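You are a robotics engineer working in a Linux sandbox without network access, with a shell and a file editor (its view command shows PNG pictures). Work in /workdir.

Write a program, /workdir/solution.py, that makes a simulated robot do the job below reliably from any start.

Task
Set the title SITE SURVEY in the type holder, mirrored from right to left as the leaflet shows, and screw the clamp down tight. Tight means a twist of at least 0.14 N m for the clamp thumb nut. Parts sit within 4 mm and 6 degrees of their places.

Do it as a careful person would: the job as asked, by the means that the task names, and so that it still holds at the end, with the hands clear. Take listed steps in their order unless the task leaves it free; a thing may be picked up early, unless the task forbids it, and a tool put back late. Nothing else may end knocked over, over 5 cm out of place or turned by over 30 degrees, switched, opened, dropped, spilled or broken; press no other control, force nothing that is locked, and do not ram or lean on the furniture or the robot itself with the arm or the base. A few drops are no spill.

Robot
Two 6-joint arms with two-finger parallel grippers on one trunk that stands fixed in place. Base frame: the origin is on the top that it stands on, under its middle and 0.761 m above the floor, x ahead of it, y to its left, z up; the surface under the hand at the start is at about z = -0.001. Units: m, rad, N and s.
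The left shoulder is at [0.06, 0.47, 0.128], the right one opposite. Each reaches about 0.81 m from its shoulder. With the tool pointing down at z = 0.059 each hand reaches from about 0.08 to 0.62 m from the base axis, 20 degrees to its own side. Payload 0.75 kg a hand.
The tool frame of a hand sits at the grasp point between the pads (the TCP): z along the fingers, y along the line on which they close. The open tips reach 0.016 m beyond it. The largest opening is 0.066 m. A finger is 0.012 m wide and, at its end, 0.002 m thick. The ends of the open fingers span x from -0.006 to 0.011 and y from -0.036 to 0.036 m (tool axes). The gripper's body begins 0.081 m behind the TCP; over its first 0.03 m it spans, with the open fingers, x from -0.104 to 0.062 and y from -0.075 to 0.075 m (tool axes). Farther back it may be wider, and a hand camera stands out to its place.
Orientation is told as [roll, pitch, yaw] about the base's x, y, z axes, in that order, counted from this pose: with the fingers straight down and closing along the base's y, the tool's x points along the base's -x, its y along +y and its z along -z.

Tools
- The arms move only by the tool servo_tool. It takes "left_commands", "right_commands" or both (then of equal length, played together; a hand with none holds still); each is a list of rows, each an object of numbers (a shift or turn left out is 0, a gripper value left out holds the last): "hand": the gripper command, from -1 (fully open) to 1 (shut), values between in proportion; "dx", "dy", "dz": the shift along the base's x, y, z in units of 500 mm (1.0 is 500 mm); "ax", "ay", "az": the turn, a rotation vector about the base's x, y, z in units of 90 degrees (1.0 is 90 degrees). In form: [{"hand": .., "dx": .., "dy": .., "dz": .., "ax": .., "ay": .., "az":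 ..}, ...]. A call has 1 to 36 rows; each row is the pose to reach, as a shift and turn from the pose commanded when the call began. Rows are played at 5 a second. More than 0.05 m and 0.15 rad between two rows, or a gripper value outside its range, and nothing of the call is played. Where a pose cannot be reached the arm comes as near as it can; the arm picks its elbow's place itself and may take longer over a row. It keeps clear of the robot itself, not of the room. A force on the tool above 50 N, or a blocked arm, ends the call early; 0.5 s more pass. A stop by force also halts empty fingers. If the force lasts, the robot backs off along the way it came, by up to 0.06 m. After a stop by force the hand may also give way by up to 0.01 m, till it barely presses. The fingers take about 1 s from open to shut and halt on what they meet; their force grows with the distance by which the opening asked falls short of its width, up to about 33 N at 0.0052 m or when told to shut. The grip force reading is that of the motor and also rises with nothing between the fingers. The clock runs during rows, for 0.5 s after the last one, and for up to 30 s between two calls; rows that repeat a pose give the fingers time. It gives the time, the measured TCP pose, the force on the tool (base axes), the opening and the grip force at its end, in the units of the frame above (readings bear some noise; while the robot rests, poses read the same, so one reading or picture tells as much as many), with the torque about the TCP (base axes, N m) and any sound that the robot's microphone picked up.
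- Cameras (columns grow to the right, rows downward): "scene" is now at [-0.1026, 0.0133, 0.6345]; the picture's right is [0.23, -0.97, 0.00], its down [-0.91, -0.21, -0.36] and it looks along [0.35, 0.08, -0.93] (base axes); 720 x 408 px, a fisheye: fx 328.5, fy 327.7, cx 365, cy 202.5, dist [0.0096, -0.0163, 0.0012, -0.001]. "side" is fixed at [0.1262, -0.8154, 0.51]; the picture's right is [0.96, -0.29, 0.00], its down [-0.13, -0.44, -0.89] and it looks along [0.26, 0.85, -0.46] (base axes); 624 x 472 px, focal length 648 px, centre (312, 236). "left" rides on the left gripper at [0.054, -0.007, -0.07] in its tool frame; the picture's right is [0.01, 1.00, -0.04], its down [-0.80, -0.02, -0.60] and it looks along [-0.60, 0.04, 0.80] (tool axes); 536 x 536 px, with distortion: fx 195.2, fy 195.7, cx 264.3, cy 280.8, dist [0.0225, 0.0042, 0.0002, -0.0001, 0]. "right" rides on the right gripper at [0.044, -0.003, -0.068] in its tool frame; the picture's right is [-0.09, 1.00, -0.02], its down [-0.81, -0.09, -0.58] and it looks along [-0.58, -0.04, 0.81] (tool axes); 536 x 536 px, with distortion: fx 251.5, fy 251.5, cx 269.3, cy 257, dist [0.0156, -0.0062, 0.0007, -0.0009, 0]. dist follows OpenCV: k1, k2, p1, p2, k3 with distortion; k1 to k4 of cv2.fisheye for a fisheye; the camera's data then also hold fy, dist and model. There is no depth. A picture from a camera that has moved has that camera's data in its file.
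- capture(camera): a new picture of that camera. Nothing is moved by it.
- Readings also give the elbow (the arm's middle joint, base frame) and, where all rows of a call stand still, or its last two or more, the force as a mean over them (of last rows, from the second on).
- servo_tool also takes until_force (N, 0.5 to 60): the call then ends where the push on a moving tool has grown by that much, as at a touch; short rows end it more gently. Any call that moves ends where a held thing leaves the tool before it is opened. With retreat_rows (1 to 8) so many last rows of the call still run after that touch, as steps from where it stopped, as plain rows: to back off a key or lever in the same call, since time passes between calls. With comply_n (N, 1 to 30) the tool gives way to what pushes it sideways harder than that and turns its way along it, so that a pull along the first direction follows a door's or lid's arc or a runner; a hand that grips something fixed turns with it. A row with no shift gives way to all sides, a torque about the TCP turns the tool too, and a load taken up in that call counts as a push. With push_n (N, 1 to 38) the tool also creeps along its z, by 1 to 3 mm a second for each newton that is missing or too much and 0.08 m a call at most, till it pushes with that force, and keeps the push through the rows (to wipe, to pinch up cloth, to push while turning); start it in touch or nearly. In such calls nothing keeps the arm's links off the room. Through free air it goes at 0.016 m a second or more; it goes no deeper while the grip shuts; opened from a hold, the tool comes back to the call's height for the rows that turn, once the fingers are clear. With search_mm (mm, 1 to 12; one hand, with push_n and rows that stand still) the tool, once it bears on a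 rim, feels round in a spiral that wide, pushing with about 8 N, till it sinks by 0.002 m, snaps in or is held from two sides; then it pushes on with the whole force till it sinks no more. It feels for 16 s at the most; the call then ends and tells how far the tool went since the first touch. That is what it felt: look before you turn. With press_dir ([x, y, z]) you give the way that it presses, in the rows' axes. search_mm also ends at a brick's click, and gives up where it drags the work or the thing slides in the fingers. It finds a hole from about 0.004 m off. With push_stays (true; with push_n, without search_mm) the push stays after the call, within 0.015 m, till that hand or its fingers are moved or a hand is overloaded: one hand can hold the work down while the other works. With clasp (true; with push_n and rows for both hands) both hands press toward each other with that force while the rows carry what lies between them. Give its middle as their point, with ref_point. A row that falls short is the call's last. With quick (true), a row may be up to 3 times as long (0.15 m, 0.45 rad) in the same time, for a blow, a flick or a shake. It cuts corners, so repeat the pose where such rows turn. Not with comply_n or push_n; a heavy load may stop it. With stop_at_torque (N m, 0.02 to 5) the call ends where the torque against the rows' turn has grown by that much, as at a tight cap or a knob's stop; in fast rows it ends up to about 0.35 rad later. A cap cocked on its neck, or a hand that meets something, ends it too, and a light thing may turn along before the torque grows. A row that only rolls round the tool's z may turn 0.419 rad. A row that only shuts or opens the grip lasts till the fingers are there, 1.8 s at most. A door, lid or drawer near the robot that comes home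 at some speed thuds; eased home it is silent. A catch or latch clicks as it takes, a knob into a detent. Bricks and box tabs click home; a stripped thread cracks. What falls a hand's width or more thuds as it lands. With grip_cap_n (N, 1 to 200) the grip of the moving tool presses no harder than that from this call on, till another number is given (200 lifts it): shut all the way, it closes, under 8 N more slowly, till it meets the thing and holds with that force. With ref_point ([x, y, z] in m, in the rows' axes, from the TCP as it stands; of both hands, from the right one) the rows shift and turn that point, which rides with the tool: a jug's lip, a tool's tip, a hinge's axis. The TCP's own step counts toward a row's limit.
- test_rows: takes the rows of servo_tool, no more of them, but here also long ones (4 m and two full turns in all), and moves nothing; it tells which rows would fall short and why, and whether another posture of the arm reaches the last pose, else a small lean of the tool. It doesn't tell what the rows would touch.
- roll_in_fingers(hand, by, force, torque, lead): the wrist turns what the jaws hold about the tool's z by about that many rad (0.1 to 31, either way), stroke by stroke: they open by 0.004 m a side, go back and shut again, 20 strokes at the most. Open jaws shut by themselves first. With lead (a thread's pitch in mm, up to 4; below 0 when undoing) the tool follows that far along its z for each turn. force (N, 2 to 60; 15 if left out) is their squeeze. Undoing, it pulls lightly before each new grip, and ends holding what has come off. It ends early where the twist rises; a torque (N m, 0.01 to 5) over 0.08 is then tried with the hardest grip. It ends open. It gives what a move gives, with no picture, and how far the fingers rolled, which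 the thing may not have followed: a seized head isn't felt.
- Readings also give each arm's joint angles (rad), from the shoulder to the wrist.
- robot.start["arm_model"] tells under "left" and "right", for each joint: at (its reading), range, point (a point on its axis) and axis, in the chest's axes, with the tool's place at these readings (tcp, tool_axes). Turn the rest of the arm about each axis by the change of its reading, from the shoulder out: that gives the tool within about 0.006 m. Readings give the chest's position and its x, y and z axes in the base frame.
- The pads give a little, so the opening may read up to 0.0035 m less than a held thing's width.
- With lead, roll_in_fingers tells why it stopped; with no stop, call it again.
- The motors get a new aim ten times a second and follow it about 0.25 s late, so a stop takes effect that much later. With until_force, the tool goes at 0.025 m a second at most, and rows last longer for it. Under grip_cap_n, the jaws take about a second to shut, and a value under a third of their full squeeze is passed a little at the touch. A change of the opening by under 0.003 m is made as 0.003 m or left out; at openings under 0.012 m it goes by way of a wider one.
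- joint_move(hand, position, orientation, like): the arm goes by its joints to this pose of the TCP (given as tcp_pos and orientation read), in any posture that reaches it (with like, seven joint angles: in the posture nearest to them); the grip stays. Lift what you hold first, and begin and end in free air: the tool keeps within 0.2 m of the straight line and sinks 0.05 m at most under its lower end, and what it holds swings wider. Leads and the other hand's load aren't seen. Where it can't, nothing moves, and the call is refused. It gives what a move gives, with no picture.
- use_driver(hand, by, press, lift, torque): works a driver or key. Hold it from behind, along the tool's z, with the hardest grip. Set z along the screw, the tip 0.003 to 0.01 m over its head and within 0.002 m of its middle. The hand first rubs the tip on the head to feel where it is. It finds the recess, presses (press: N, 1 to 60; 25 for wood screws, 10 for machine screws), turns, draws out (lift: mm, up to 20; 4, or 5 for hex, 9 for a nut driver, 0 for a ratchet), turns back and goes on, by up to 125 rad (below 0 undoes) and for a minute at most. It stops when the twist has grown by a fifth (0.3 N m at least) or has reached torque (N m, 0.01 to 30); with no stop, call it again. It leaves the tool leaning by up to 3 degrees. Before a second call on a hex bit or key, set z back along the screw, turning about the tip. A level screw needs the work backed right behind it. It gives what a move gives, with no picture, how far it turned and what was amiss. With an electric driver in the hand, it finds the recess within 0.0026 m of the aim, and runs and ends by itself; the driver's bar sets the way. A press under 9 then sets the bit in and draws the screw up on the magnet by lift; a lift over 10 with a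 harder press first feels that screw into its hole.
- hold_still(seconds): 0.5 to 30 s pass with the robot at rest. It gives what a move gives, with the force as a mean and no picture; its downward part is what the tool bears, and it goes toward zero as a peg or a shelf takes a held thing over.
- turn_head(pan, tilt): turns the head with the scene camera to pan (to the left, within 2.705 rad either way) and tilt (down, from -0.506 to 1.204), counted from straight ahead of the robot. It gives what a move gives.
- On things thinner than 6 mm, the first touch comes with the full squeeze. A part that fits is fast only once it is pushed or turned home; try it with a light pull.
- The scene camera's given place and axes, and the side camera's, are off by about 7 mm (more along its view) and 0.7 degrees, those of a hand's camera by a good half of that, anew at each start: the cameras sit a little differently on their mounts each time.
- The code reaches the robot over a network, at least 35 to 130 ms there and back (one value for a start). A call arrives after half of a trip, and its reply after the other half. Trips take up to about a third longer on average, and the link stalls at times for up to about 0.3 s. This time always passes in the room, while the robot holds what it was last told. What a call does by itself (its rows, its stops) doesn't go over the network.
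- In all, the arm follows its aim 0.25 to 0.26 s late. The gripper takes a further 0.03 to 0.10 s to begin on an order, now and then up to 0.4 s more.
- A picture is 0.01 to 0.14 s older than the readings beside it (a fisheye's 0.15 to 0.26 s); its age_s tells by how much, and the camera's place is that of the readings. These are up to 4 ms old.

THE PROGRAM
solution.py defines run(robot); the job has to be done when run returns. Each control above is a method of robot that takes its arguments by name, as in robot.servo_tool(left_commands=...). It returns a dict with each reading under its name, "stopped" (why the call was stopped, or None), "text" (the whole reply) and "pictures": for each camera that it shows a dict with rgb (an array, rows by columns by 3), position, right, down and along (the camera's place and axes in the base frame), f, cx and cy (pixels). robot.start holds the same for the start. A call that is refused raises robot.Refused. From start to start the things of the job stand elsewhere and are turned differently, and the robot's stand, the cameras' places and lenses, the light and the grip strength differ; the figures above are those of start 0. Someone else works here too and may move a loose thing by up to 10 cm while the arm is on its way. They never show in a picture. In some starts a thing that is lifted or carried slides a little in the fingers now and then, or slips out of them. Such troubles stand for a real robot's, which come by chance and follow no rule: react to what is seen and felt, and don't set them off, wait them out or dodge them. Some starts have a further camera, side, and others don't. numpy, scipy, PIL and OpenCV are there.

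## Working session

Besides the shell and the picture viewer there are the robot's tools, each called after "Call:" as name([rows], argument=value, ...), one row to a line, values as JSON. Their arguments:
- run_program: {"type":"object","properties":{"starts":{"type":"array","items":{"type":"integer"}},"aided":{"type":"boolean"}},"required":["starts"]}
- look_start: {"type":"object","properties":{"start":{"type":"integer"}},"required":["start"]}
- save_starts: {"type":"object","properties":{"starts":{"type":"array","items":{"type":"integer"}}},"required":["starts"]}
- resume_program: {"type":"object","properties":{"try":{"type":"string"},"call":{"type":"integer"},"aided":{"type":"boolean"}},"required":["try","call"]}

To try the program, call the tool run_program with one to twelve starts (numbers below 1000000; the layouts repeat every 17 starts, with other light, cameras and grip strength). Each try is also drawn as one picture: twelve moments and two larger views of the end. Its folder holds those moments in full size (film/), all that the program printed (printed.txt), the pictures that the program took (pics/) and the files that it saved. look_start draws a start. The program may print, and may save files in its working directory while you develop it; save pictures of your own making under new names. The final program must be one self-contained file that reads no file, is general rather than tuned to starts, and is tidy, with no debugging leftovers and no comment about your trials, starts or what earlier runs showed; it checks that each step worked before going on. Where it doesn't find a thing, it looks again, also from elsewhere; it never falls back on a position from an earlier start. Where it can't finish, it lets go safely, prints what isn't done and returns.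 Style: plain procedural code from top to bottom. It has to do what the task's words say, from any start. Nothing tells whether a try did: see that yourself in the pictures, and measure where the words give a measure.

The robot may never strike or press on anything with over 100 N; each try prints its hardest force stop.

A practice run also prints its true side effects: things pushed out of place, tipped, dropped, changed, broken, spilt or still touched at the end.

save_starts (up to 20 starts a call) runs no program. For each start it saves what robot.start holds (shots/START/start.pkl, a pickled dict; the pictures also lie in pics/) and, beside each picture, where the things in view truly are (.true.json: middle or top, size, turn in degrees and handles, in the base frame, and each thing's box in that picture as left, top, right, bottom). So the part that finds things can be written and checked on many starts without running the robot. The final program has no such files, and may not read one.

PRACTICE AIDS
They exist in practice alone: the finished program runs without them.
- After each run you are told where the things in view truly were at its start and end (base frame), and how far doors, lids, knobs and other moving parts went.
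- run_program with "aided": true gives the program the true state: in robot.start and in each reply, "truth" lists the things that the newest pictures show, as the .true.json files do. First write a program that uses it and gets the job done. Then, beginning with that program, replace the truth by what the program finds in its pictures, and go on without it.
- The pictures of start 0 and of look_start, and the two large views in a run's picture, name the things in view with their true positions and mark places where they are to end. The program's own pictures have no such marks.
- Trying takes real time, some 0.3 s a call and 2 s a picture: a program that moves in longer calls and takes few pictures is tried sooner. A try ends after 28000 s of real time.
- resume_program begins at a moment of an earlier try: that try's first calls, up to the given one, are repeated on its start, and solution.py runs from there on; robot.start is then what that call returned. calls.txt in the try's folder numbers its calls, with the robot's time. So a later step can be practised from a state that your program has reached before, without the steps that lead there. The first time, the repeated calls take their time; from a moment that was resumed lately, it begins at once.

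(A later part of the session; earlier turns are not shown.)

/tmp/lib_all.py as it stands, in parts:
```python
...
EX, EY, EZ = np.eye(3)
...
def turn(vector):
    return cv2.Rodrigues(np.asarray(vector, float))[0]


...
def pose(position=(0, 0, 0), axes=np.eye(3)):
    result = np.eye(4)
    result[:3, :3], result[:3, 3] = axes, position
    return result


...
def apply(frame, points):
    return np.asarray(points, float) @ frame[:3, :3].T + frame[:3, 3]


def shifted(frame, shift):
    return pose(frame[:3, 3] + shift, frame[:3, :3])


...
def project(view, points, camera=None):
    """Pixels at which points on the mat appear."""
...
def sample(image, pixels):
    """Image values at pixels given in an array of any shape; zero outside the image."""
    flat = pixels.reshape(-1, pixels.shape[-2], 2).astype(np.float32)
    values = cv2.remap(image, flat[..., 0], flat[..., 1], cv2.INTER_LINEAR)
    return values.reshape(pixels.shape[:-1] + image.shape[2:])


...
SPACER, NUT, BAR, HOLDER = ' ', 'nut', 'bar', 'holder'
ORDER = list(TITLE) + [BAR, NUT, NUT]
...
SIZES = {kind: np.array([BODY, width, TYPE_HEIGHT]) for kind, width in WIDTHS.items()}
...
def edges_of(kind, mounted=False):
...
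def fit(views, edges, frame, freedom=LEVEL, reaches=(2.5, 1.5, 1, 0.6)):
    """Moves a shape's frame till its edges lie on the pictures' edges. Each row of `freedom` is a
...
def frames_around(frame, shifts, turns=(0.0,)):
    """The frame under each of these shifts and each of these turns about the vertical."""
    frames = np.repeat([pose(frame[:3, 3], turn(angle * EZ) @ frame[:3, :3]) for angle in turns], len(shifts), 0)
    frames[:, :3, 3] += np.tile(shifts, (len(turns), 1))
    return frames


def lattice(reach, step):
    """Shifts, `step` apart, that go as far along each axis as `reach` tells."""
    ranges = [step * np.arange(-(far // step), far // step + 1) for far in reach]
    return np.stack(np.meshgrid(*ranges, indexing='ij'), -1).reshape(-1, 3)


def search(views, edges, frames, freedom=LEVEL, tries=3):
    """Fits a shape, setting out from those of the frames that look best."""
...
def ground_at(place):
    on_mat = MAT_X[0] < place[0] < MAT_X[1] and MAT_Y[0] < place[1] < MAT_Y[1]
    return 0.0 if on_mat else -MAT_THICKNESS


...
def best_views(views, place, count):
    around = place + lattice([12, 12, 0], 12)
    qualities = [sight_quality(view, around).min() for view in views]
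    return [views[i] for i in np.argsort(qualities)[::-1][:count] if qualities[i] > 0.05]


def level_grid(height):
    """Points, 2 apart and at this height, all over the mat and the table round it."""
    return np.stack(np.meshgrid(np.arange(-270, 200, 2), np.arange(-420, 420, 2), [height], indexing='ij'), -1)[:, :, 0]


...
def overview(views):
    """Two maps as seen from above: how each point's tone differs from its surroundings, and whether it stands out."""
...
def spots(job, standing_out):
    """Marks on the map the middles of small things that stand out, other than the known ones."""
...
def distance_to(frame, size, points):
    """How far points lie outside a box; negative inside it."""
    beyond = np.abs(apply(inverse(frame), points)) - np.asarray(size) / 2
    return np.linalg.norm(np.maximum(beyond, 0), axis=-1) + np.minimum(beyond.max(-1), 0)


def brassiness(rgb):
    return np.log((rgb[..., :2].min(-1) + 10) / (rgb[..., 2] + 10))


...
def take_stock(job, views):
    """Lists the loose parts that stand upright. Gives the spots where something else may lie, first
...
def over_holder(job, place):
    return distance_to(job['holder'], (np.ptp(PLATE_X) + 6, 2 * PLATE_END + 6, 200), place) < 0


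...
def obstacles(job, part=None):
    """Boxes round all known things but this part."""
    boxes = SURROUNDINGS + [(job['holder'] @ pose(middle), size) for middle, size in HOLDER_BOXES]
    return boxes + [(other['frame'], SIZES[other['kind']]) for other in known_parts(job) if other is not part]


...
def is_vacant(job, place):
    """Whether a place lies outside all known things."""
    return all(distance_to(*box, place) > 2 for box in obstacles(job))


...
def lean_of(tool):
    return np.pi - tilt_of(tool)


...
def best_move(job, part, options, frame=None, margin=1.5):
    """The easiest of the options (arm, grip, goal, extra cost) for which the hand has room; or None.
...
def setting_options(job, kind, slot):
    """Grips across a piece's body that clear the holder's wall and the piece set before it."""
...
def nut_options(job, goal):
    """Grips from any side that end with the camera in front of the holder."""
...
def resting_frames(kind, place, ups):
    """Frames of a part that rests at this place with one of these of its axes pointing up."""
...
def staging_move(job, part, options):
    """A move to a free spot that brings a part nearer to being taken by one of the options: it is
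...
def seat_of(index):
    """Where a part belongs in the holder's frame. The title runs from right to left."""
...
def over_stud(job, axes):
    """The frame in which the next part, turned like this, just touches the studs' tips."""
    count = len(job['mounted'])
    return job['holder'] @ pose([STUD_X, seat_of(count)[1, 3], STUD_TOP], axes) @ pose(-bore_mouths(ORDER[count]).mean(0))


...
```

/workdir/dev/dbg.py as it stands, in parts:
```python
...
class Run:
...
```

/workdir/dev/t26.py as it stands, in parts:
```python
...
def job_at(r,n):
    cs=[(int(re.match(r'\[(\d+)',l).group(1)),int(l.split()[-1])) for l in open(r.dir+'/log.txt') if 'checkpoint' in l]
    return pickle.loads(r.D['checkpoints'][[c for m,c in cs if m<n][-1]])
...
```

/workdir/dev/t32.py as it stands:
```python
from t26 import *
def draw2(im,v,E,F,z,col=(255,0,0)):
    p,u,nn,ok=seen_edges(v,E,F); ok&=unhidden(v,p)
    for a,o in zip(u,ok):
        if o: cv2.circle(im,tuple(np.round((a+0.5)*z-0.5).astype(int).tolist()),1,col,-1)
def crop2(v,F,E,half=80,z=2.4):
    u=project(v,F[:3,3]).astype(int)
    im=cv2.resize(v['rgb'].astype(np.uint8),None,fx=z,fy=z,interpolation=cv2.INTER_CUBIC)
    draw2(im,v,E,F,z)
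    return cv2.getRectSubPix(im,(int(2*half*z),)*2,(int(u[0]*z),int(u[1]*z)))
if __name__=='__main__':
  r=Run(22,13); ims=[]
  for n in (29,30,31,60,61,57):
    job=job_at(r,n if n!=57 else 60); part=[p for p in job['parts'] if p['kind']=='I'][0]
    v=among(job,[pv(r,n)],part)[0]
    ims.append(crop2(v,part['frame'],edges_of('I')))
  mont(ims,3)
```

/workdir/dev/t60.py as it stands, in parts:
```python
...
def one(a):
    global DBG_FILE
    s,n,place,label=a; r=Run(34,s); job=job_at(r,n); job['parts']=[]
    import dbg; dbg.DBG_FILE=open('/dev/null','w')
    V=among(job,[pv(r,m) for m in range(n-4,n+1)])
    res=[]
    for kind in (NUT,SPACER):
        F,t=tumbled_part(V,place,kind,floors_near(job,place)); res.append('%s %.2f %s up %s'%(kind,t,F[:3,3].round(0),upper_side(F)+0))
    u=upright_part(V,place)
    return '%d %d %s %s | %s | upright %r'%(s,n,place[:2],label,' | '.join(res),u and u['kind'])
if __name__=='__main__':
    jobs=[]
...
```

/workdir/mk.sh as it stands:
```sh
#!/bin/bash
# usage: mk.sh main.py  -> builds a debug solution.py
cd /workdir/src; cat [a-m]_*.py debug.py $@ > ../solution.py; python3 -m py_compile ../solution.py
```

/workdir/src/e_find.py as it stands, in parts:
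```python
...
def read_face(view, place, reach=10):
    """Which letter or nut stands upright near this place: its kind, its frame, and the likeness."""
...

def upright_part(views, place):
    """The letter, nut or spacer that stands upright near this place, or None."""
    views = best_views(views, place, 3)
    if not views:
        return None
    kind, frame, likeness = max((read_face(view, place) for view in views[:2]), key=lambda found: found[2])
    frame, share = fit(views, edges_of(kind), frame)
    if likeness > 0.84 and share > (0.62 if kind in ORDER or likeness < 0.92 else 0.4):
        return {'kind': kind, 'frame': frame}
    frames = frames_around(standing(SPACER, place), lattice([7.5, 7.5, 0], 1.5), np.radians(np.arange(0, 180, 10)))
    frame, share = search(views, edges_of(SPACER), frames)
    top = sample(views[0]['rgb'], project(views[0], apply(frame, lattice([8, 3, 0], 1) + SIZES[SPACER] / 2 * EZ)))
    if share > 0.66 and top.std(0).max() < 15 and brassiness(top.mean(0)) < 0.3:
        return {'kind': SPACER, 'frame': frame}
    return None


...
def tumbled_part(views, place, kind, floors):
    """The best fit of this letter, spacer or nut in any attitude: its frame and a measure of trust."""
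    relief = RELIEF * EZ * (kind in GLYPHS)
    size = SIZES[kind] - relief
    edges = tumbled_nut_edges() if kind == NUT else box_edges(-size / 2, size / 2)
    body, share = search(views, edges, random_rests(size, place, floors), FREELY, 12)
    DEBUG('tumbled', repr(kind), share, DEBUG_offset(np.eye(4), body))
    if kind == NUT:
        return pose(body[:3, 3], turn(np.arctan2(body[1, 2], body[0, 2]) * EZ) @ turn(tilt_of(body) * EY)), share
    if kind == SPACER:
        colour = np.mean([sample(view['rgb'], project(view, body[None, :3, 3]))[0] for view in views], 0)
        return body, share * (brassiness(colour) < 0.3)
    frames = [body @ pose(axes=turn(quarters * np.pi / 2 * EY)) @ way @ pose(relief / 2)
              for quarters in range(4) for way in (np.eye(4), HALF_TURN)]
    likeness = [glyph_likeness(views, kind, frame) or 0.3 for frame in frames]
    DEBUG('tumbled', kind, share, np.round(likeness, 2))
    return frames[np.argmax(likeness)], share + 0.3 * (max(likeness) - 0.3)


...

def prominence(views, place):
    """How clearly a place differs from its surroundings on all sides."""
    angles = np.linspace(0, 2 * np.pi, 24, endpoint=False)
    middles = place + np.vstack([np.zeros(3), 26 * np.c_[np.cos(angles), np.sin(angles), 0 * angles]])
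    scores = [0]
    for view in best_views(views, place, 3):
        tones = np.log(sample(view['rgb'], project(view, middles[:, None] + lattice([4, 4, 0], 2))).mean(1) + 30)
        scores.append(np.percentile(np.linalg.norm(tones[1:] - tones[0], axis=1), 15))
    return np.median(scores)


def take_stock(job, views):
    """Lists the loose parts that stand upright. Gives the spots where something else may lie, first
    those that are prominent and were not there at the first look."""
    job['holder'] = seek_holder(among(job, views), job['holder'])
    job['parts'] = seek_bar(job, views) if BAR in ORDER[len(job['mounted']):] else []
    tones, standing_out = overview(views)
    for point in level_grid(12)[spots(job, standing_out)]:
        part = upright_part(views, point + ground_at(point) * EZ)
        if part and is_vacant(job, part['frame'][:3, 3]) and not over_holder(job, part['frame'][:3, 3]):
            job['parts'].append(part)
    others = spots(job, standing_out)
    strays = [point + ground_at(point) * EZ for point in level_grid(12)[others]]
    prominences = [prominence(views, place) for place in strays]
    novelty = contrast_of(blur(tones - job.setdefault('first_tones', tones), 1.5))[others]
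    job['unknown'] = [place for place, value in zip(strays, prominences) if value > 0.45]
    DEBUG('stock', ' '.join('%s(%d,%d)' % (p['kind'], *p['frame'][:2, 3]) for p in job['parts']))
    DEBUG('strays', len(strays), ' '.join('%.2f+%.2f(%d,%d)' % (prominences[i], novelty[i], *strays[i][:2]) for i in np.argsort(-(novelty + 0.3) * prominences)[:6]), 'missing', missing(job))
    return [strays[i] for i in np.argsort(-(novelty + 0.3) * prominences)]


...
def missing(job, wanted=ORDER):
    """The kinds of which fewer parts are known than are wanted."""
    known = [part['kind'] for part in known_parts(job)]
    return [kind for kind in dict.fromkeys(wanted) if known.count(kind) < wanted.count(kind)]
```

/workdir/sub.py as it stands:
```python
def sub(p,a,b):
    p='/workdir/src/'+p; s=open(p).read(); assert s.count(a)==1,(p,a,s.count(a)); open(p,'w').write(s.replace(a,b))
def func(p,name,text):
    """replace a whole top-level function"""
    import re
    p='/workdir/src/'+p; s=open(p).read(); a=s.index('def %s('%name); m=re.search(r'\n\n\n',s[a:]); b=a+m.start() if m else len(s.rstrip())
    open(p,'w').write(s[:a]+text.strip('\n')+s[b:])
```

```bash
cd /workdir/dev; cat > t64.py <<'E'
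from t60 import *
import dbg
def one(a):
    s,kind,up,seed=a; rng=np.random.default_rng(seed)
    r=Run(34,s); job=job_at(r,130); c=ORDER.index(kind) if rng.random()<0.5 else len(ORDER)-1-ORDER[::-1].index(kind)
    job['mounted']=[seat_of(i) for i in range(c)]
    left=ORDER[c+1:]+list('AL'); parts=[]
    for p in job['parts']:
        if p['kind'] in left: left.remove(p['kind']); parts.append(p)
    job['parts']=parts
    while True:
        place=np.r_[rng.uniform(-205,-160) if rng.random()<0.6 else rng.uniform(-205,125),rng.uniform(-350,350),0]
        if all(distance_to(*b,place+10*EZ)>26 for b in obstacles(job)[2:]) and (place[0]<-40 or abs(place[1])>110): break
    F=resting_frames(kind,place,[up])[0]; F=pose(F[:3,3]+ground_at(place)*EZ,turn(rng.uniform(0,6.3)*EZ)@F[:3,:3])
    part={'kind':kind,'frame':F}; job['parts'].append(part)
    opts=nut_options(job,over_stud(job,np.eye(3))) if kind==NUT else setting_options(job,kind,job['holder']@seat_of(c))
    t=time.time(); hist=[]
    for i in range(7):
        if best_move(job,part,opts): hist.append('OK'); break
        m=staging_move(job,part,opts)
        if not m: hist.append('NONE'); break
        hist.append('%d/%d'%tuple(np.degrees([lean_of(part['frame']@m['grip']),lean_of(m['goal']@m['grip'])]).round()))
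        part['frame']=pose(m['goal'][:3,3]+rng.normal(0,0.7,3)*[1,1,0],turn(rng.normal(0,0.02)*EZ)@m['goal'][:3,:3])
    return '%d %r#%d up %s at %s: %s (%d s)'%(s,kind,c,(up+0).astype(int),place[:2].astype(int),' '.join(hist),time.time()-t)
if __name__=='__main__':
    jobs=[]; k=int(sys.argv[1])
    for kind in list('SITE URVY')+[NUT]:
        for up in (EZ,EX,-EX,EY,-EY,-EZ):
            k+=1; jobs.append(((0,1,4,9,10,15,0)[k%7],kind,up,k))
    with mp.Pool(2) as P:
        for x in P.imap(one,jobs): print(x,flush=True)
E
time timeout 560 python3 t64.py 0 | sed 's/  */ /g'
```

```text
1 'S'#5 up [0 0 1] at [-157 314]: OK (0 s)
4 'S'#0 up [1 0 0] at [-168 -285]: 45/45 OK (0 s)
9 'S'#0 up [-1 0 0] at [-168 57]: 0/0 45/45 OK (1 s)
10 'S'#5 up [0 1 0] at [-161 -293]: 0/0 40/50 OK (1 s)
15 'S'#5 up [ 0 -1 0] at [ -34 -149]: 40/50 OK (0 s)
0 'S'#5 up [ 0 0 -1] at [-188 -87]: 45/45 40/50 OK (0 s)
0 'I'#1 up [0 0 1] at [-165 -346]: OK (0 s)
1 'I'#1 up [1 0 0] at [-99 201]: 45/45 OK (0 s)
4 'I'#1 up [-1 0 0] at [-177 194]: 45/45 OK (0 s)
9 'I'#1 up [0 1 0] at [-167 -245]: 45/45 OK (0 s)
10 'I'#1 up [ 0 -1 0] at [-177 -329]: 10/10 45/45 OK (8 s)
15 'I'#1 up [ 0 0 -1] at [-142 -224]: 45/45 0/0 40/50 OK (1 s)
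0 'T'#2 up [0 0 1] at [-164 339]: 5/5 OK (0 s)
0 'T'#2 up [1 0 0] at [-173 252]: 5/5 40/50 OK (0 s)
1 'T'#2 up [-1 0 0] at [ -91 -318]: 45/45 OK (0 s)
4 'T'#2 up [0 1 0] at [-197 262]: 45/45 OK (0 s)
9 'T'#2 up [ 0 -1 0] at [-179 -92]: 0/0 40/50 OK (1 s)
10 'T'#2 up [ 0 0 -1] at [-112 -292]: 45/45 40/50 OK (0 s)
15 'E'#3 up [0 0 1] at [-114 -307]: OK (0 s)
0 'E'#3 up [1 0 0] at [-199 15]: 40/50 OK (0 s)
0 'E'#9 up [-1 0 0] at [ 29 -287]: 45/45 OK (0 s)
1 'E'#3 up [0 1 0] at [-201 107]: 45/45 OK (0 s)
4 'E'#9 up [ 0 -1 0] at [-162 -270]: 40/50 OK (0 s)
9 'E'#3 up [ 0 0 -1] at [-179 4]: 45/45 40/50 OK (0 s)
10 ' '#4 up [0 0 1] at [-195 -92]: OK (0 s)
15 ' '#4 up [1 0 0] at [-201 149]: 45/45 OK (0 s)
0 ' '#4 up [-1 0 0] at [-199 -123]: 40/50 OK (0 s)
0 ' '#4 up [0 1 0] at [ 47 -327]: 0/0 45/45 OK (1 s)
1 ' '#4 up [ 0 -1 0] at [-181 -164]: 20/20 40/50 OK (2 s)
4 ' '#4 up [ 0 0 -1] at [-200 64]: 50/40 40/50 OK (0 s)
9 'U'#6 up [0 0 1] at [-174 -19]: OK (0 s)
10 'U'#6 up [1 0 0] at [-188 -123]: 45/45 OK (0 s)
15 'U'#6 up [-1 0 0] at [-164 -172]: 45/45 OK (0 s)
0 'U'#6 up [0 1 0] at [-169 266]: 5/5 40/50 OK (0 s)
0 'U'#6 up [ 0 -1 0] at [-162 312]: 45/45 OK (0 s)
1 'U'#6 up [ 0 0 -1] at [-123 -250]: 45/45 40/50 OK (0 s)
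4 'R'#7 up [0 0 1] at [-182 141]: OK (0 s)
9 'R'#7 up [1 0 0] at [-172 94]: 40/50 OK (0 s)
10 'R'#7 up [-1 0 0] at [-198 -135]: 45/45 OK (0 s)
15 'R'#7 up [0 1 0] at [ 105 -308]: 45/45 OK (0 s)
0 'R'#7 up [ 0 -1 0] at [ 79 -113]: 0/0 40/50 OK (0 s)
0 'R'#7 up [ 0 0 -1] at [-166 138]: 45/45 40/50 OK (0 s)
1 'V'#8 up [0 0 1] at [-204 237]: OK (0 s)
4 'V'#8 up [1 0 0] at [-186 328]: 0/0 40/50 OK (0 s)
9 'V'#8 up [-1 0 0] at [-170 218]: 45/45 OK (0 s)
10 'V'#8 up [0 1 0] at [-192 85]: 0/0 40/50 OK (0 s)
15 'V'#8 up [ 0 -1 0] at [ -51 -277]: 40/50 OK (0 s)
0 'V'#8 up [ 0 0 -1] at [-181 136]: 45/45 40/50 OK (0 s)
0 'Y'#10 up [0 0 1] at [-187 86]: OK (0 s)
1 'Y'#10 up [1 0 0] at [-24 331]: 0/0 45/45 OK (0 s)
4 'Y'#10 up [-1 0 0] at [-193 -194]: 45/45 OK (0 s)
9 'Y'#10 up [0 1 0] at [-181 -345]: 0/0 45/45 OK (1 s)
10 'Y'#10 up [ 0 -1 0] at [-95 303]: 45/45 OK (0 s)
15 'Y'#10 up [ 0 0 -1] at [-201 54]: 45/45 0/0 40/50 OK (1 s)
0 'nut'#13 up [0 0 1] at [-132 -188]: OK (0 s)
0 'nut'#13 up [1 0 0] at [-160 157]: 45/45 OK (0 s)
1 'nut'#13 up [-1 0 0] at [-167 -111]: 48/50 OK (0 s)
4 'nut'#12 up [0 1 0] at [-124 -204]: 45/45 OK (0 s)
9 'nut'#13 up [ 0 -1 0] at [-166 -85]: 0/0 40/50 OK (2 s)
10 'nut'#12 up [ 0 0 -1] at [-202 343]: 45/45 40/50 OK (1 s)
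real	0m24.149s
user	0m45.442s
sys	0m1.269s
```

```bash
cd /workdir/dev; ls ../runs | sed 's/_start/ /' | awk '{a[$1]=a[$1]" "$2} END{for(k in a) print k,a[k]}' | sort | tail -17; cat > t65.py <<'E'
from t60 import *
import dbg
def cand(views,place):
    views=best_views(views,place,3)
    if not views: return None
    out=[]
    for up in (EZ,EX,EY):
        rest=resting_frames(SPACER,place,[up])[0]; rest=shifted(rest,ground_at(place)*EZ)
        frames = frames_around(rest, lattice([7.5, 7.5, 0], 1.5), np.radians(np.arange(0, 180, 10)))
        frame, share = search(views, edges_of(SPACER), frames)
        pts=lattice((SIZES[SPACER]/2-2.3)*(1-up),1)+SIZES[SPACER]/2*up
        top = sample(views[0]['rgb'], project(views[0], apply(frame, pts)))
        out.append((share,top.std(0).max(),brassiness(top.mean(0)),frame))
    return out
def one(a):
    run,s,n=a; dbg.DBG_FILE=open('/dev/null','w')
    r=Run(run,s); V=[pv(r,m) for m in range(n-19,n+1)]
    job={'arms': [], 'holder': np.eye(4), 'parts': [], 'unknown': [], 'clutter': [], 'mounted': [], 'tight': 0, 'surveys': 0}
    take_stock(job,V); sp=[p['frame'][:2,3].round() for p in job['parts'] if p['kind']==' ']
    job['parts']=[p for p in job['parts'] if p['kind']!=' ']
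    txt='%d/%d/%d %s:'%(run,s,n,sp)
    for p in level_grid(12)[spots(job,overview(V)[1])]:
        c=cand(V,p+ground_at(p)*EZ)
        if c:
            b=max(c,key=lambda x:x[0])
            if b[0]>0.6 and b[1]<15 and b[2]<0.3 and is_vacant(job,b[3][:3,3]) and not over_holder(job,b[3][:3,3]): txt+='  (%d,%d) %.2f %.2f %.2f'%(*b[3][:2,3],*[x[0] for x in c])
    return txt.replace('array','')
if __name__=='__main__':
  L=[(34,s,n) for s,n in ((0,97),(1,89),(4,95),(9,100),(10,104),(15,108))]+[(34,s,20) for s in (0,1,4,9,10,15)]+[(27,s,20) for s in (5,6,7,8,16,17)]+[(23,s,20) for s in (11,12,13,14)]
  with mp.Pool(2) as P:
    for x in P.imap(one,L): print(x,flush=True)
E
time timeout 570 python3 t65.py
```

```text
015  0
016  0
017  0
018  0
019  0 1 13 2 3 4
020  2
021  2
022  0 13 2 22 23 24 25 3
023  10 11 12 13 14 15 16 9
027  16 17 5 6 7 8
028  5
029  7
030  6
031  17
032  16
033  8
034  0 1 10 15 4 9
34/0/97 []:  (-152,187) 0.44 0.47 0.89
34/1/89 [([120., 148.])]:  (119,148) 0.73 0.81 0.37
34/4/95 []:  (79,194) 0.45 0.46 0.80
34/9/100 []:  (-112,296) 0.51 0.47 0.88
34/10/104 []:  (-132,325) 0.61 0.70 0.42
34/15/108 []:  (-107,156) 0.63 0.78 0.42
34/0/20 [([-152.,  187.])]:  (-151,187) 0.89 0.64 0.47
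34/1/20 [([120., 150.])]:  (120,149) 0.85 0.63 0.50
34/4/20 [([ 80., 195.])]:  (79,194) 0.77 0.59 0.39
34/9/20 [([-112.,  296.])]:  (-111,295) 0.77 0.57 0.39
34/10/20 [([-133.,  325.])]:  (-133,325) 0.78 0.58 0.45
34/15/20 [([-108.,  157.])]:  (-107,156) 0.81 0.55 0.46
27/5/20 [([-189.,  218.])]:  (-189,217) 0.71 0.64 0.55
27/6/20 [([-186.,  194.])]:  (-185,194) 0.68 0.52 0.32
27/7/20 [([125., 215.])]:  (124,215) 0.84 0.69 0.52
27/8/20 [([-197.,  151.])]:  (-196,150) 0.69 0.53 0.43
27/16/20 [([110., 190.])]:  (110,189) 0.87 0.73 0.47
27/17/20 [([-152.,  187.])]:  (-151,187) 0.81 0.61 0.44
23/11/20 [([ 79., 280.])]:  (78,279) 0.76 0.62 0.42
23/12/20 [([-170.,  191.])]:  (-169,190) 0.81 0.61 0.42
23/13/20 [([ 95., 209.])]:  (94,208) 0.86 0.69 0.45
23/14/20 [([-56., 182.])]:  (-56,181) 0.84 0.60 0.56
real	5m20.255s
user	10m23.619s
sys	0m1.309s
```

```bash
cd /workdir && python3 - <<'E'
from sub import *
func('e_find.py','upright_part','''
def spacer_fit(views, place, up):
    """The best fit of a plain grey spacer with this axis up: its frame, and the share of its edges found."""
    rest = shifted(resting_frames(SPACER, place, [up])[0], ground_at(place) * EZ)
    frames = frames_around(rest, lattice([7.5, 7.5, 0], 1.5), np.radians(np.arange(0, 180, 10)))
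    frame, share = search(views, edges_of(SPACER), frames)
    half = SIZES[SPACER] / 2
    top = sample(views[0]['rgb'], project(views[0], apply(frame, lattice((half - 2.2) * (1 - up), 1) + half * up)))
    return frame, share * (top.std(0).max() < 15 and brassiness(top.mean(0)) < 0.3)


def upright_part(views, place):
    """The letter, nut or spacer that stands upright near this place, or None."""
    views = best_views(views, place, 3)
    if not views:
        return None
    kind, frame, likeness = max((read_face(view, place) for view in views[:2]), key=lambda found: found[2])
    frame, share = fit(views, edges_of(kind), frame)
    if likeness > 0.84 and share > (0.62 if kind in ORDER or likeness < 0.92 else 0.4):
        return {'kind': kind, 'frame': frame}
    frame, share = spacer_fit(views, place, EZ)
    if share > 0.66 and share > spacer_fit(views, place, EX)[1] + 0.03:
        return {'kind': SPACER, 'frame': frame}
    return None
''')
func('e_find.py','prominence','''
def prominence(job, views, place):
    """How clearly a place differs from its surroundings on all sides, or shows the dull spacer if that is missing."""
    angles = np.linspace(0, 2 * np.pi, 24, endpoint=False)
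    middles = place + np.vstack([np.zeros(3), 26 * np.c_[np.cos(angles), np.sin(angles), 0 * angles]])
    views, scores = best_views(views, place, 3), [0]
    for view in views:
        tones = np.log(sample(view['rgb'], project(view, middles[:, None] + lattice([4, 4, 0], 2))).mean(1) + 30)
        scores.append(np.percentile(np.linalg.norm(tones[1:] - tones[0], axis=1), 15))
    share = max(spacer_fit(views, place, up)[1] for up in (EX, EY, EZ)) if views and SPACER in missing(job) else 0
    return np.median(scores) + 2 * max(share - 0.45, 0)
''')
sub('e_find.py',"prominence(views, place) for place","prominence(job, views, place) for place")
sub('e_find.py',"""        return body, share * (brassiness(colour) < 0.3)""","""        return body @ pose(axes=turn(np.pi * EX * (body[2, 2] < 0.3 * body[0, 2]))), share * (brassiness(colour) < 0.3)""")
E
./mk.sh x_scr.py
```

```text
(no output)
```

Call:
run_program(starts=[0,1,4,9,10,15], aided=true)

```text
start 0: the program ran to its end; ended at 2252 s after 1362 calls; force stops 0; side effects: none; picture: runs/035_start0/film.png
truly, at the start (base frame, m): brass s letter middle [0.383, -0.282, 0.016], turned 154.0 degrees; brass i letter middle [0.362, 0.159, 0.016], turned 36.0 degrees; brass t letter middle [0.437, 0.267, 0.016], turned 73.0 degrees; brass e letter middle [0.226, 0.098, 0.016], turned -64.0 degrees; word spacer middle [0.221, 0.199, 0.014], turned 101.0 degrees; brass s letter middle [0.261, -0.182, 0.016], turned -6.0 degrees; brass u letter middle [0.317, -0.001, 0.016], turned 112.0 degrees; brass r letter middle [0.494, -0.171, 0.016], turned -120.0 degrees; brass v letter middle [0.233, 0.249, 0.016], turned -53.0 degrees; brass e letter middle [0.442, -0.14, 0.016], turned -171.0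 degrees; brass y letter middle [0.342, 0.238, 0.016], turned -144.0 degrees; type clamp bar middle [0.269, 0.012, 0.015], turned 91.0 degrees; clamp thumb nut middle [0.271, 0.282, 0.015], turned 47.0 degrees; clamp thumb nut middle [0.458, -0.309, 0.015], turned -178.0 degrees; type holder middle [0.429, 0.025, 0.019], turned -87.0 degrees; type job board middle [0.381, 0.023, 0.005], turned -87.0 degrees
truly, at the end (base frame, m): brass s letter middle [0.391, 0.014, 0.026], turned -87.0 degrees; brass i letter middle [0.394, -0.038, 0.026], turned -87.0 degrees; brass t letter middle [0.393, -0.026, 0.026], turned -87.0 degrees; brass e letter middle [0.387, 0.079, 0.026], turned -87.0 degrees; word spacer middle [0.392, 0.001, 0.024], turned -87.0 degrees; brass s letter middle [0.395, -0.05, 0.026], turned -87.0 degrees; brass u letter middle [0.39, 0.03, 0.026], turned -87.0 degrees; brass r letter middle [0.389, 0.046, 0.026], turned -87.0 degrees; brass v letter middle [0.388, 0.064, 0.026], turned -87.0 degrees; brass e letter middle [0.393, -0.011, 0.026], turned -87.0 degrees; brass y letter middle [0.386, 0.095, 0.026], turned -87.0 degrees; type clamp bar middle [0.365, 0.023, 0.019], turned -87.0 degrees; clamp thumb nut middle [0.359, 0.074, 0.032], turned -178.0 degrees; clamp thumb nut middle [0.243, 0.016, 0.015], turned -132.0 degrees; appendix page stack edge middle [0.308, 0.522, 0.0], turned to 0.0 degrees (shut 0.0, open 40.0); summary sheet middle [0.356, -0.534, -0.001], its own corners [[0.259, -0.681, -0.001], [0.474, -0.666, -0.001], [0.454, -0.387, -0.001], [0.239, -0.403, -0.001]], 100% lying open
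truly, parts that move: appendix page stack edge turns from 0 (shut) to 40 (open) degrees: 0 at the start, 0 to 0 on the way, 0 at the end; appendix page stack middle turns from 0 (shut) to 40 (open) degrees: -0 at the start, -0 to -0 on the way, -0 at the end; old report foot prong turns from 0 (shut) to 90 (open) degrees: 90 at the start, 90 to 90 on the way, 90 at the end; old report front cover spine turns from 0 (shut) to 90 (open) degrees: 92.1 at the start, 92.1 to 92.1 on the way, 92.1 at the end; old report fastener flap turns from 0 (shut) to 100 (open) degrees: -0 at the start, -0 to -0 on the way, -0 at the end; old report foot prong shank turns from 0 (shut) to 80 (open) degrees: 0 at the start, 0 to 0 on the way, 0 at the end; old report foot prong tip turns from 0 (shut) to 80 (open) degrees: 0 at the start, 0 to 0 on the way, 0 at the end
Looking again, because the part 'nut' was not found
Looking again, because the part 'nut' was not found
Looking again, because the part 'nut' was not found
Looking again, because the part 'nut' is no longer where it was
Looking again, because the part 'nut' was not found
Looking again, because the part 'nut' was not found
Not done: a step went wrong too often 13 1

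start 1: the program ran to its end; ended at 1329 s after 925 calls; force stops 0; side effects: none; picture: runs/035_start1/film.png
truly, at the start (base frame, m): brass s letter middle [0.301, -0.046, 0.01], turned -5.0 degrees; brass i letter middle [0.327, 0.42, 0.01], turned -29.0 degrees; brass t letter middle [0.146, 0.308, 0.004], turned -34.0 degrees; brass e letter middle [0.212, -0.058, 0.01], turned -82.0 degrees; word spacer middle [0.449, 0.232, 0.008], turned 152.0 degrees; brass s letter middle [0.322, -0.221, 0.01], turned -95.0 degrees; brass u letter middle [0.213, 0.199, 0.01], turned -127.0 degrees; brass r letter middle [0.159, 0.137, 0.004], turned -77.0 degrees; brass v letter middle [0.331, 0.238, 0.01], turned -131.0 degrees; brass e letter middle [0.196, -0.003, 0.01], turned 159.0 degrees; brass y letter middle [0.195, 0.283, 0.01], turned -61.0 degrees; type clamp bar middle [0.246, 0.085, 0.008], turned 82.0 degrees; clamp thumb nut middle [0.374, 0.392, 0.008], turned -17.0 degrees; clamp thumb nut middle [0.416, -0.183, 0.008], turned 91.0 degrees; type holder middle [0.385, 0.093, 0.013], turned -89.0 degrees; type job board middle [0.339, 0.092, -0.001], turned -89.0 degrees
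truly, at the end (base frame, m): brass s letter middle [0.348, 0.086, 0.019], turned 90.0 degrees; brass i letter middle [0.349, 0.035, 0.019], turned 90.0 degrees; brass t letter middle [0.349, 0.049, 0.019], turned -90.0 degrees; brass e letter middle [0.348, 0.147, 0.019], turned -90.0 degrees; word spacer middle [0.349, 0.074, 0.017], turned 90.0 degrees; brass s letter middle [0.349, 0.024, 0.019], turned -90.0 degrees; brass u letter middle [0.348, 0.101, 0.019], turned -90.0 degrees; brass r letter middle [0.348, 0.116, 0.019], turned -90.0 degrees; brass v letter middle [0.348, 0.132, 0.019], turned -90.0 degrees; brass e letter middle [0.349, 0.063, 0.019], turned -90.0 degrees; brass y letter middle [0.348, 0.161, 0.019], turned -90.0 degrees; type clamp bar middle [0.324, 0.093, 0.012], turned -89.0 degrees; clamp thumb nut middle [0.321, 0.141, 0.025], turned 88.0 degrees; clamp thumb nut middle [0.322, 0.045, 0.025], turned 62.0 degrees; cover letter middle [0.295, -0.465, -0.006], its own corners [[0.189, -0.606, -0.006], [0.405, -0.603, -0.006], [0.4, -0.324, -0.006], [0.184, -0.327, -0.006]], 100% lying open; summary sheet middle [0.294, -0.464, -0.006], its own corners [[0.191, -0.607, -0.006], [0.406, -0.6, -0.006], [0.397, -0.321, -0.006], [0.181, -0.328, -0.006]], 100% lying open
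truly, parts that move: appendix page stack edge turns from 0 (shut) to 40 (open) degrees: 0 at the start, 0 to 0 on the way, 0 at the end; appendix page stack middle turns from 0 (shut) to 40 (open) degrees: -0 at the start, -0 to -0 on the way, -0 at the end
done

start 4: the program ran to its end; ended at 1446 s after 973 calls; force stops 0; side effects: none; picture: runs/035_start4/film.png
truly, at the start (base frame, m): brass s letter middle [0.242, -0.059, 0.007], turned -88.0 degrees; brass i letter middle [0.411, 0.062, 0.007], turned 36.0 degrees; brass t letter middle [0.258, 0.051, 0.007], turned -46.0 degrees; brass e letter middle [0.201, -0.001, 0.001], turned -167.0 degrees; word spacer middle [0.457, 0.123, 0.005], turned -143.0 degrees; brass s letter middle [0.31, -0.251, 0.007], turned 20.0 degrees; brass u letter middle [0.192, -0.138, 0.001], turned -78.0 degrees; brass r letter middle [0.28, -0.152, 0.007], turned 174.0 degrees; brass v letter middle [0.396, 0.274, 0.007], turned 100.0 degrees; brass e letter middle [0.335, -0.398, 0.007], turned 174.0 degrees; brass y letter middle [0.316, 0.226, 0.007], turned 32.0 degrees; type clamp bar middle [0.281, -0.055, 0.005], turned 89.0 degrees; clamp thumb nut middle [0.494, 0.195, 0.005], turned -127.0 degrees; clamp thumb nut middle [0.315, -0.152, 0.005], turned 128.0 degrees; type holder middle [0.426, -0.057, 0.009], turned -91.0 degrees; type job board middle [0.381, -0.056, -0.004], turned -91.0 degrees
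truly, at the end (base frame, m): brass s letter middle [0.388, -0.069, 0.016], turned 89.0 degrees; brass i letter middle [0.388, -0.118, 0.016], turned -91.0 degrees; brass t letter middle [0.388, -0.106, 0.016], turned -91.0 degrees; brass e letter middle [0.389, -0.007, 0.016], turned -90.0 degrees; word spacer middle [0.388, -0.081, 0.014], turned 89.0 degrees; brass s letter middle [0.388, -0.129, 0.016], turned 89.0 degrees; brass u letter middle [0.388, -0.055, 0.016], turned -91.0 degrees; brass r letter middle [0.388, -0.039, 0.016], turned -91.0 degrees; brass v letter middle [0.389, -0.023, 0.016], turned -91.0 degrees; brass e letter middle [0.388, -0.093, 0.016], turned -91.0 degrees; brass y letter middle [0.389, 0.007, 0.016], turned -90.0 degrees; type clamp bar middle [0.364, -0.059, 0.009], turned -91.0 degrees; clamp thumb nut middle [0.361, -0.107, 0.022], turned -160.0 degrees; clamp thumb nut middle [0.362, -0.011, 0.022], turned 123.0 degrees; appendix page stack edge middle [0.245, 0.471, -0.008], turned to 0.0 degrees (shut 0.0, open 40.0); appendix page stack middle middle [0.289, 0.506, -0.008], turned to 0.0 degrees (shut 0.0, open 40.0)
truly, parts that move: appendix page stack edge turns from 0 (shut) to 40 (open) degrees: 0 at the start, 0 to 0 on the way, 0 at the end; appendix page stack middle turns from 0 (shut) to 40 (open) degrees: 0 at the start, 0 to 0 on the way, 0 at the end
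done

start 9: the program ran to its end; ended at 1436 s after 1001 calls; force stops 0; side effects: none; picture: runs/035_start9/film.png
truly, at the start (base frame, m): brass s letter middle [0.219, 0.067, 0.011], turned -34.0 degrees; brass i letter middle [0.439, 0.353, 0.011], turned -27.0 degrees; brass t letter middle [0.483, 0.315, 0.011], turned 149.0 degrees; brass e letter middle [0.379, 0.189, 0.011], turned 138.0 degrees; word spacer middle [0.248, 0.312, 0.009], turned -114.0 degrees; brass s letter middle [0.306, -0.12, 0.011], turned 179.0 degrees; brass u letter middle [0.23, 0.177, 0.011], turned 128.0 degrees; brass r letter middle [0.453, -0.273, 0.011], turned 147.0 degrees; brass v letter middle [0.228, -0.05, 0.011], turned 34.0 degrees; brass e letter middle [0.484, -0.196, 0.011], turned -174.0 degrees; brass y letter middle [0.315, 0.276, 0.011], turned 27.0 degrees; type clamp bar middle [0.278, 0.011, 0.009], turned 96.0 degrees; clamp thumb nut middle [0.389, 0.35, 0.009], turned -23.0 degrees; clamp thumb nut middle [0.325, -0.01, 0.009], turned -138.0 degrees; type holder middle [0.432, 0.04, 0.013], turned -85.0 degrees; type job board middle [0.384, 0.035, -0.001], turned -85.0 degrees
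truly, at the end (base frame, m): brass s letter middle [0.395, 0.025, 0.02], turned -85.0 degrees; brass i letter middle [0.399, -0.026, 0.02], turned 95.0 degrees; brass t letter middle [0.398, -0.014, 0.02], turned -85.0 degrees; brass e letter middle [0.397, 0.0, 0.02], turned -85.0 degrees; word spacer middle [0.396, 0.012, 0.018], turned 95.0 degrees; brass s letter middle [0.4, -0.037, 0.02], turned 95.0 degrees; brass u letter middle [0.393, 0.04, 0.02], turned -85.0 degrees; brass r letter middle [0.391, 0.057, 0.02], turned -85.0 degrees; brass v letter middle [0.39, 0.073, 0.02], turned -85.0 degrees; brass e letter middle [0.389, 0.089, 0.02], turned -85.0 degrees; brass y letter middle [0.387, 0.104, 0.02], turned -85.0 degrees; type clamp bar middle [0.368, 0.032, 0.013], turned -85.0 degrees; clamp thumb nut middle [0.361, 0.083, 0.027], turned 55.0 degrees; clamp thumb nut middle [0.37, -0.018, 0.027], turned 10.0 degrees; appendix page stack edge middle [0.342, 0.504, -0.005], turned to 0.0 degrees (shut 0.0, open 40.0); appendix page stack middle middle [0.32, 0.555, -0.005], turned to -0.0 degrees (shut 0.0, open 40.0)
truly, parts that move: appendix page stack edge turns from 0 (shut) to 40 (open) degrees: 0 at the start, 0 to 0 on the way, 0 at the end; appendix page stack middle turns from 0 (shut) to 40 (open) degrees: -0 at the start, -0 to -0 on the way, -0 at the end
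Looking again, because the part 'V' is no longer where it was
done

start 10: the program ran to its end; ended at 1594 s after 1089 calls; force stops 0; side effects: none; picture: runs/035_start10/film.png
truly, at the start (base frame, m): brass s letter middle [0.435, -0.091, 0.01], turned 118.0 degrees; brass i letter middle [0.198, 0.066, 0.004], turned -71.0 degrees; brass t letter middle [0.309, 0.364, 0.01], turned 65.0 degrees; brass e letter middle [0.28, -0.031, 0.01], turned 84.0 degrees; word spacer middle [0.253, 0.401, 0.008], turned 70.0 degrees; brass s letter middle [0.508, -0.188, 0.01], turned 42.0 degrees; brass u letter middle [0.292, 0.235, 0.01], turned 154.0 degrees; brass r letter middle [0.205, -0.122, 0.004], turned 66.0 degrees; brass v letter middle [0.444, 0.225, 0.01], turned 119.0 degrees; brass e letter middle [0.477, -0.019, 0.01], turned 91.0 degrees; brass y letter middle [0.338, 0.313, 0.01], turned 137.0 degrees; type clamp bar middle [0.281, 0.1, 0.008], turned 80.0 degrees; clamp thumb nut middle [0.241, 0.11, 0.008], turned -160.0 degrees; clamp thumb nut middle [0.514, -0.049, 0.008], turned 126.0 degrees; brass l letter middle [0.349, -0.174, 0.01], turned -89.0 degrees; brass a letter middle [0.481, -0.065, 0.01], turned -89.0 degrees
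truly, at the end (base frame, m): brass s letter middle [0.4, 0.017, 0.02], turned 91.0 degrees; brass i letter middle [0.399, 0.029, 0.02], turned 91.0 degrees; brass t letter middle [0.399, 0.041, 0.02], turned -89.0 degrees; brass e letter middle [0.399, 0.055, 0.02], turned -89.0 degrees; word spacer middle [0.399, 0.067, 0.018], turned -89.0 degrees; brass s letter middle [0.399, 0.079, 0.02], turned 91.0 degrees; brass u letter middle [0.399, 0.094, 0.02], turned -89.0 degrees; brass r letter middle [0.398, 0.11, 0.02], turned -89.0 degrees; brass v letter middle [0.398, 0.127, 0.02], turned -89.0 degrees; brass e letter middle [0.398, 0.144, 0.02], turned -91.0 degrees; brass y letter middle [0.397, 0.159, 0.02], turned -91.0 degrees; type clamp bar middle [0.373, 0.089, 0.012], turned -89.0 degrees; clamp thumb nut middle [0.37, 0.139, 0.026], turned 161.0 degrees; clamp thumb nut middle [0.371, 0.039, 0.026], turned -162.0 degrees; cover letter middle [0.344, -0.466, -0.006], its own corners [[0.238, -0.607, -0.006], [0.454, -0.603, -0.006], [0.449, -0.324, -0.006], [0.233, -0.328, -0.007]], 100% lying open; summary sheet middle [0.343, -0.465, -0.007], its own corners [[0.24, -0.608, -0.007], [0.456, -0.6, -0.006], [0.445, -0.321, -0.007], [0.229, -0.329, -0.007]], 100% lying open
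truly, parts that move: appendix page stack edge turns from 0 (shut) to 40 (open) degrees: 0 at the start, 0 to 0 on the way, 0 at the end; appendix page stack middle turns from 0 (shut) to 40 (open) degrees: -0 at the start, -0 to -0 on the way, -0 at the end
done

start 15: the program ran to its end; ended at 1966 s after 1215 calls; force stops 0; side effects: none; picture: runs/035_start15/film.png
truly, at the start (base frame, m): brass s letter middle [0.318, -0.273, 0.015], turned -117.0 degrees; brass i letter middle [0.162, 0.092, 0.01], turned -155.0 degrees; brass t letter middle [0.2, 0.288, 0.015], turned 152.0 degrees; brass e letter middle [0.211, -0.01, 0.015], turned 109.0 degrees; word spacer middle [0.236, 0.173, 0.013], turned 144.0 degrees; brass s letter middle [0.249, -0.241, 0.015], turned -75.0 degrees; brass u letter middle [0.263, 0.365, 0.015], turned 85.0 degrees; brass r letter middle [0.294, -0.195, 0.015], turned 41.0 degrees; brass v letter middle [0.151, 0.178, 0.01], turned -144.0 degrees; brass e letter middle [0.413, -0.208, 0.015], turned -36.0 degrees; brass y letter middle [0.42, 0.348, 0.015], turned -177.0 degrees; type clamp bar middle [0.253, 0.019, 0.014], turned 96.0 degrees; clamp thumb nut middle [0.232, 0.255, 0.014], turned -105.0 degrees; clamp thumb nut middle [0.355, -0.282, 0.014], turned -75.0 degrees; brass l letter middle [0.344, -0.243, 0.015], turned -84.0 degrees; brass a letter middle [0.469, -0.12, 0.015], turned -84.0 degrees
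truly, at the end (base frame, m): brass s letter middle [0.37, 0.019, 0.025], turned -84.0 degrees; brass i letter middle [0.376, -0.032, 0.025], turned -84.0 degrees; brass t letter middle [0.375, -0.02, 0.025], turned -84.0 degrees; brass e letter middle [0.364, 0.085, 0.025], turned -84.0 degrees; word spacer middle [0.371, 0.006, 0.023], turned -84.0 degrees; brass s letter middle [0.377, -0.044, 0.025], turned 96.0 degrees; brass u letter middle [0.369, 0.035, 0.025], turned -84.0 degrees; brass r letter middle [0.367, 0.051, 0.025], turned -84.0 degrees; brass v letter middle [0.365, 0.068, 0.025], turned -84.0 degrees; brass e letter middle [0.373, -0.006, 0.025], turned -84.0 degrees; brass y letter middle [0.362, 0.101, 0.025], turned -84.0 degrees; type clamp bar middle [0.344, 0.027, 0.018], turned -84.0 degrees; clamp thumb nut middle [0.346, -0.025, 0.031], turned 12.0 degrees; clamp thumb nut middle [0.336, 0.077, 0.031], turned -68.0 degrees; summary sheet middle [0.365, -0.527, -0.002], its own corners [[0.276, -0.679, -0.002], [0.49, -0.651, -0.001], [0.454, -0.374, -0.002], [0.24, -0.402, -0.002]], 100% lying open; cover letter middle [0.366, -0.527, -0.001], its own corners [[0.274, -0.678, -0.001], [0.489, -0.654, -0.001], [0.458, -0.377, -0.001], [0.243, -0.401, -0.002]], 100% lying open
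truly, parts that move: appendix page stack edge turns from 0 (shut) to 40 (open) degrees: 0 at the start, 0 to 0 on the way, 0 at the end; appendix page stack middle turns from 0 (shut) to 40 (open) degrees: -0 at the start, -0 to -0 on the way, -0 at the end
Looking again, because the piece 'T' does not stand in its place
Looking again, because the piece 'T' did not go into the channel
Looking again, because the part 'Y' is no longer where it was
done
```

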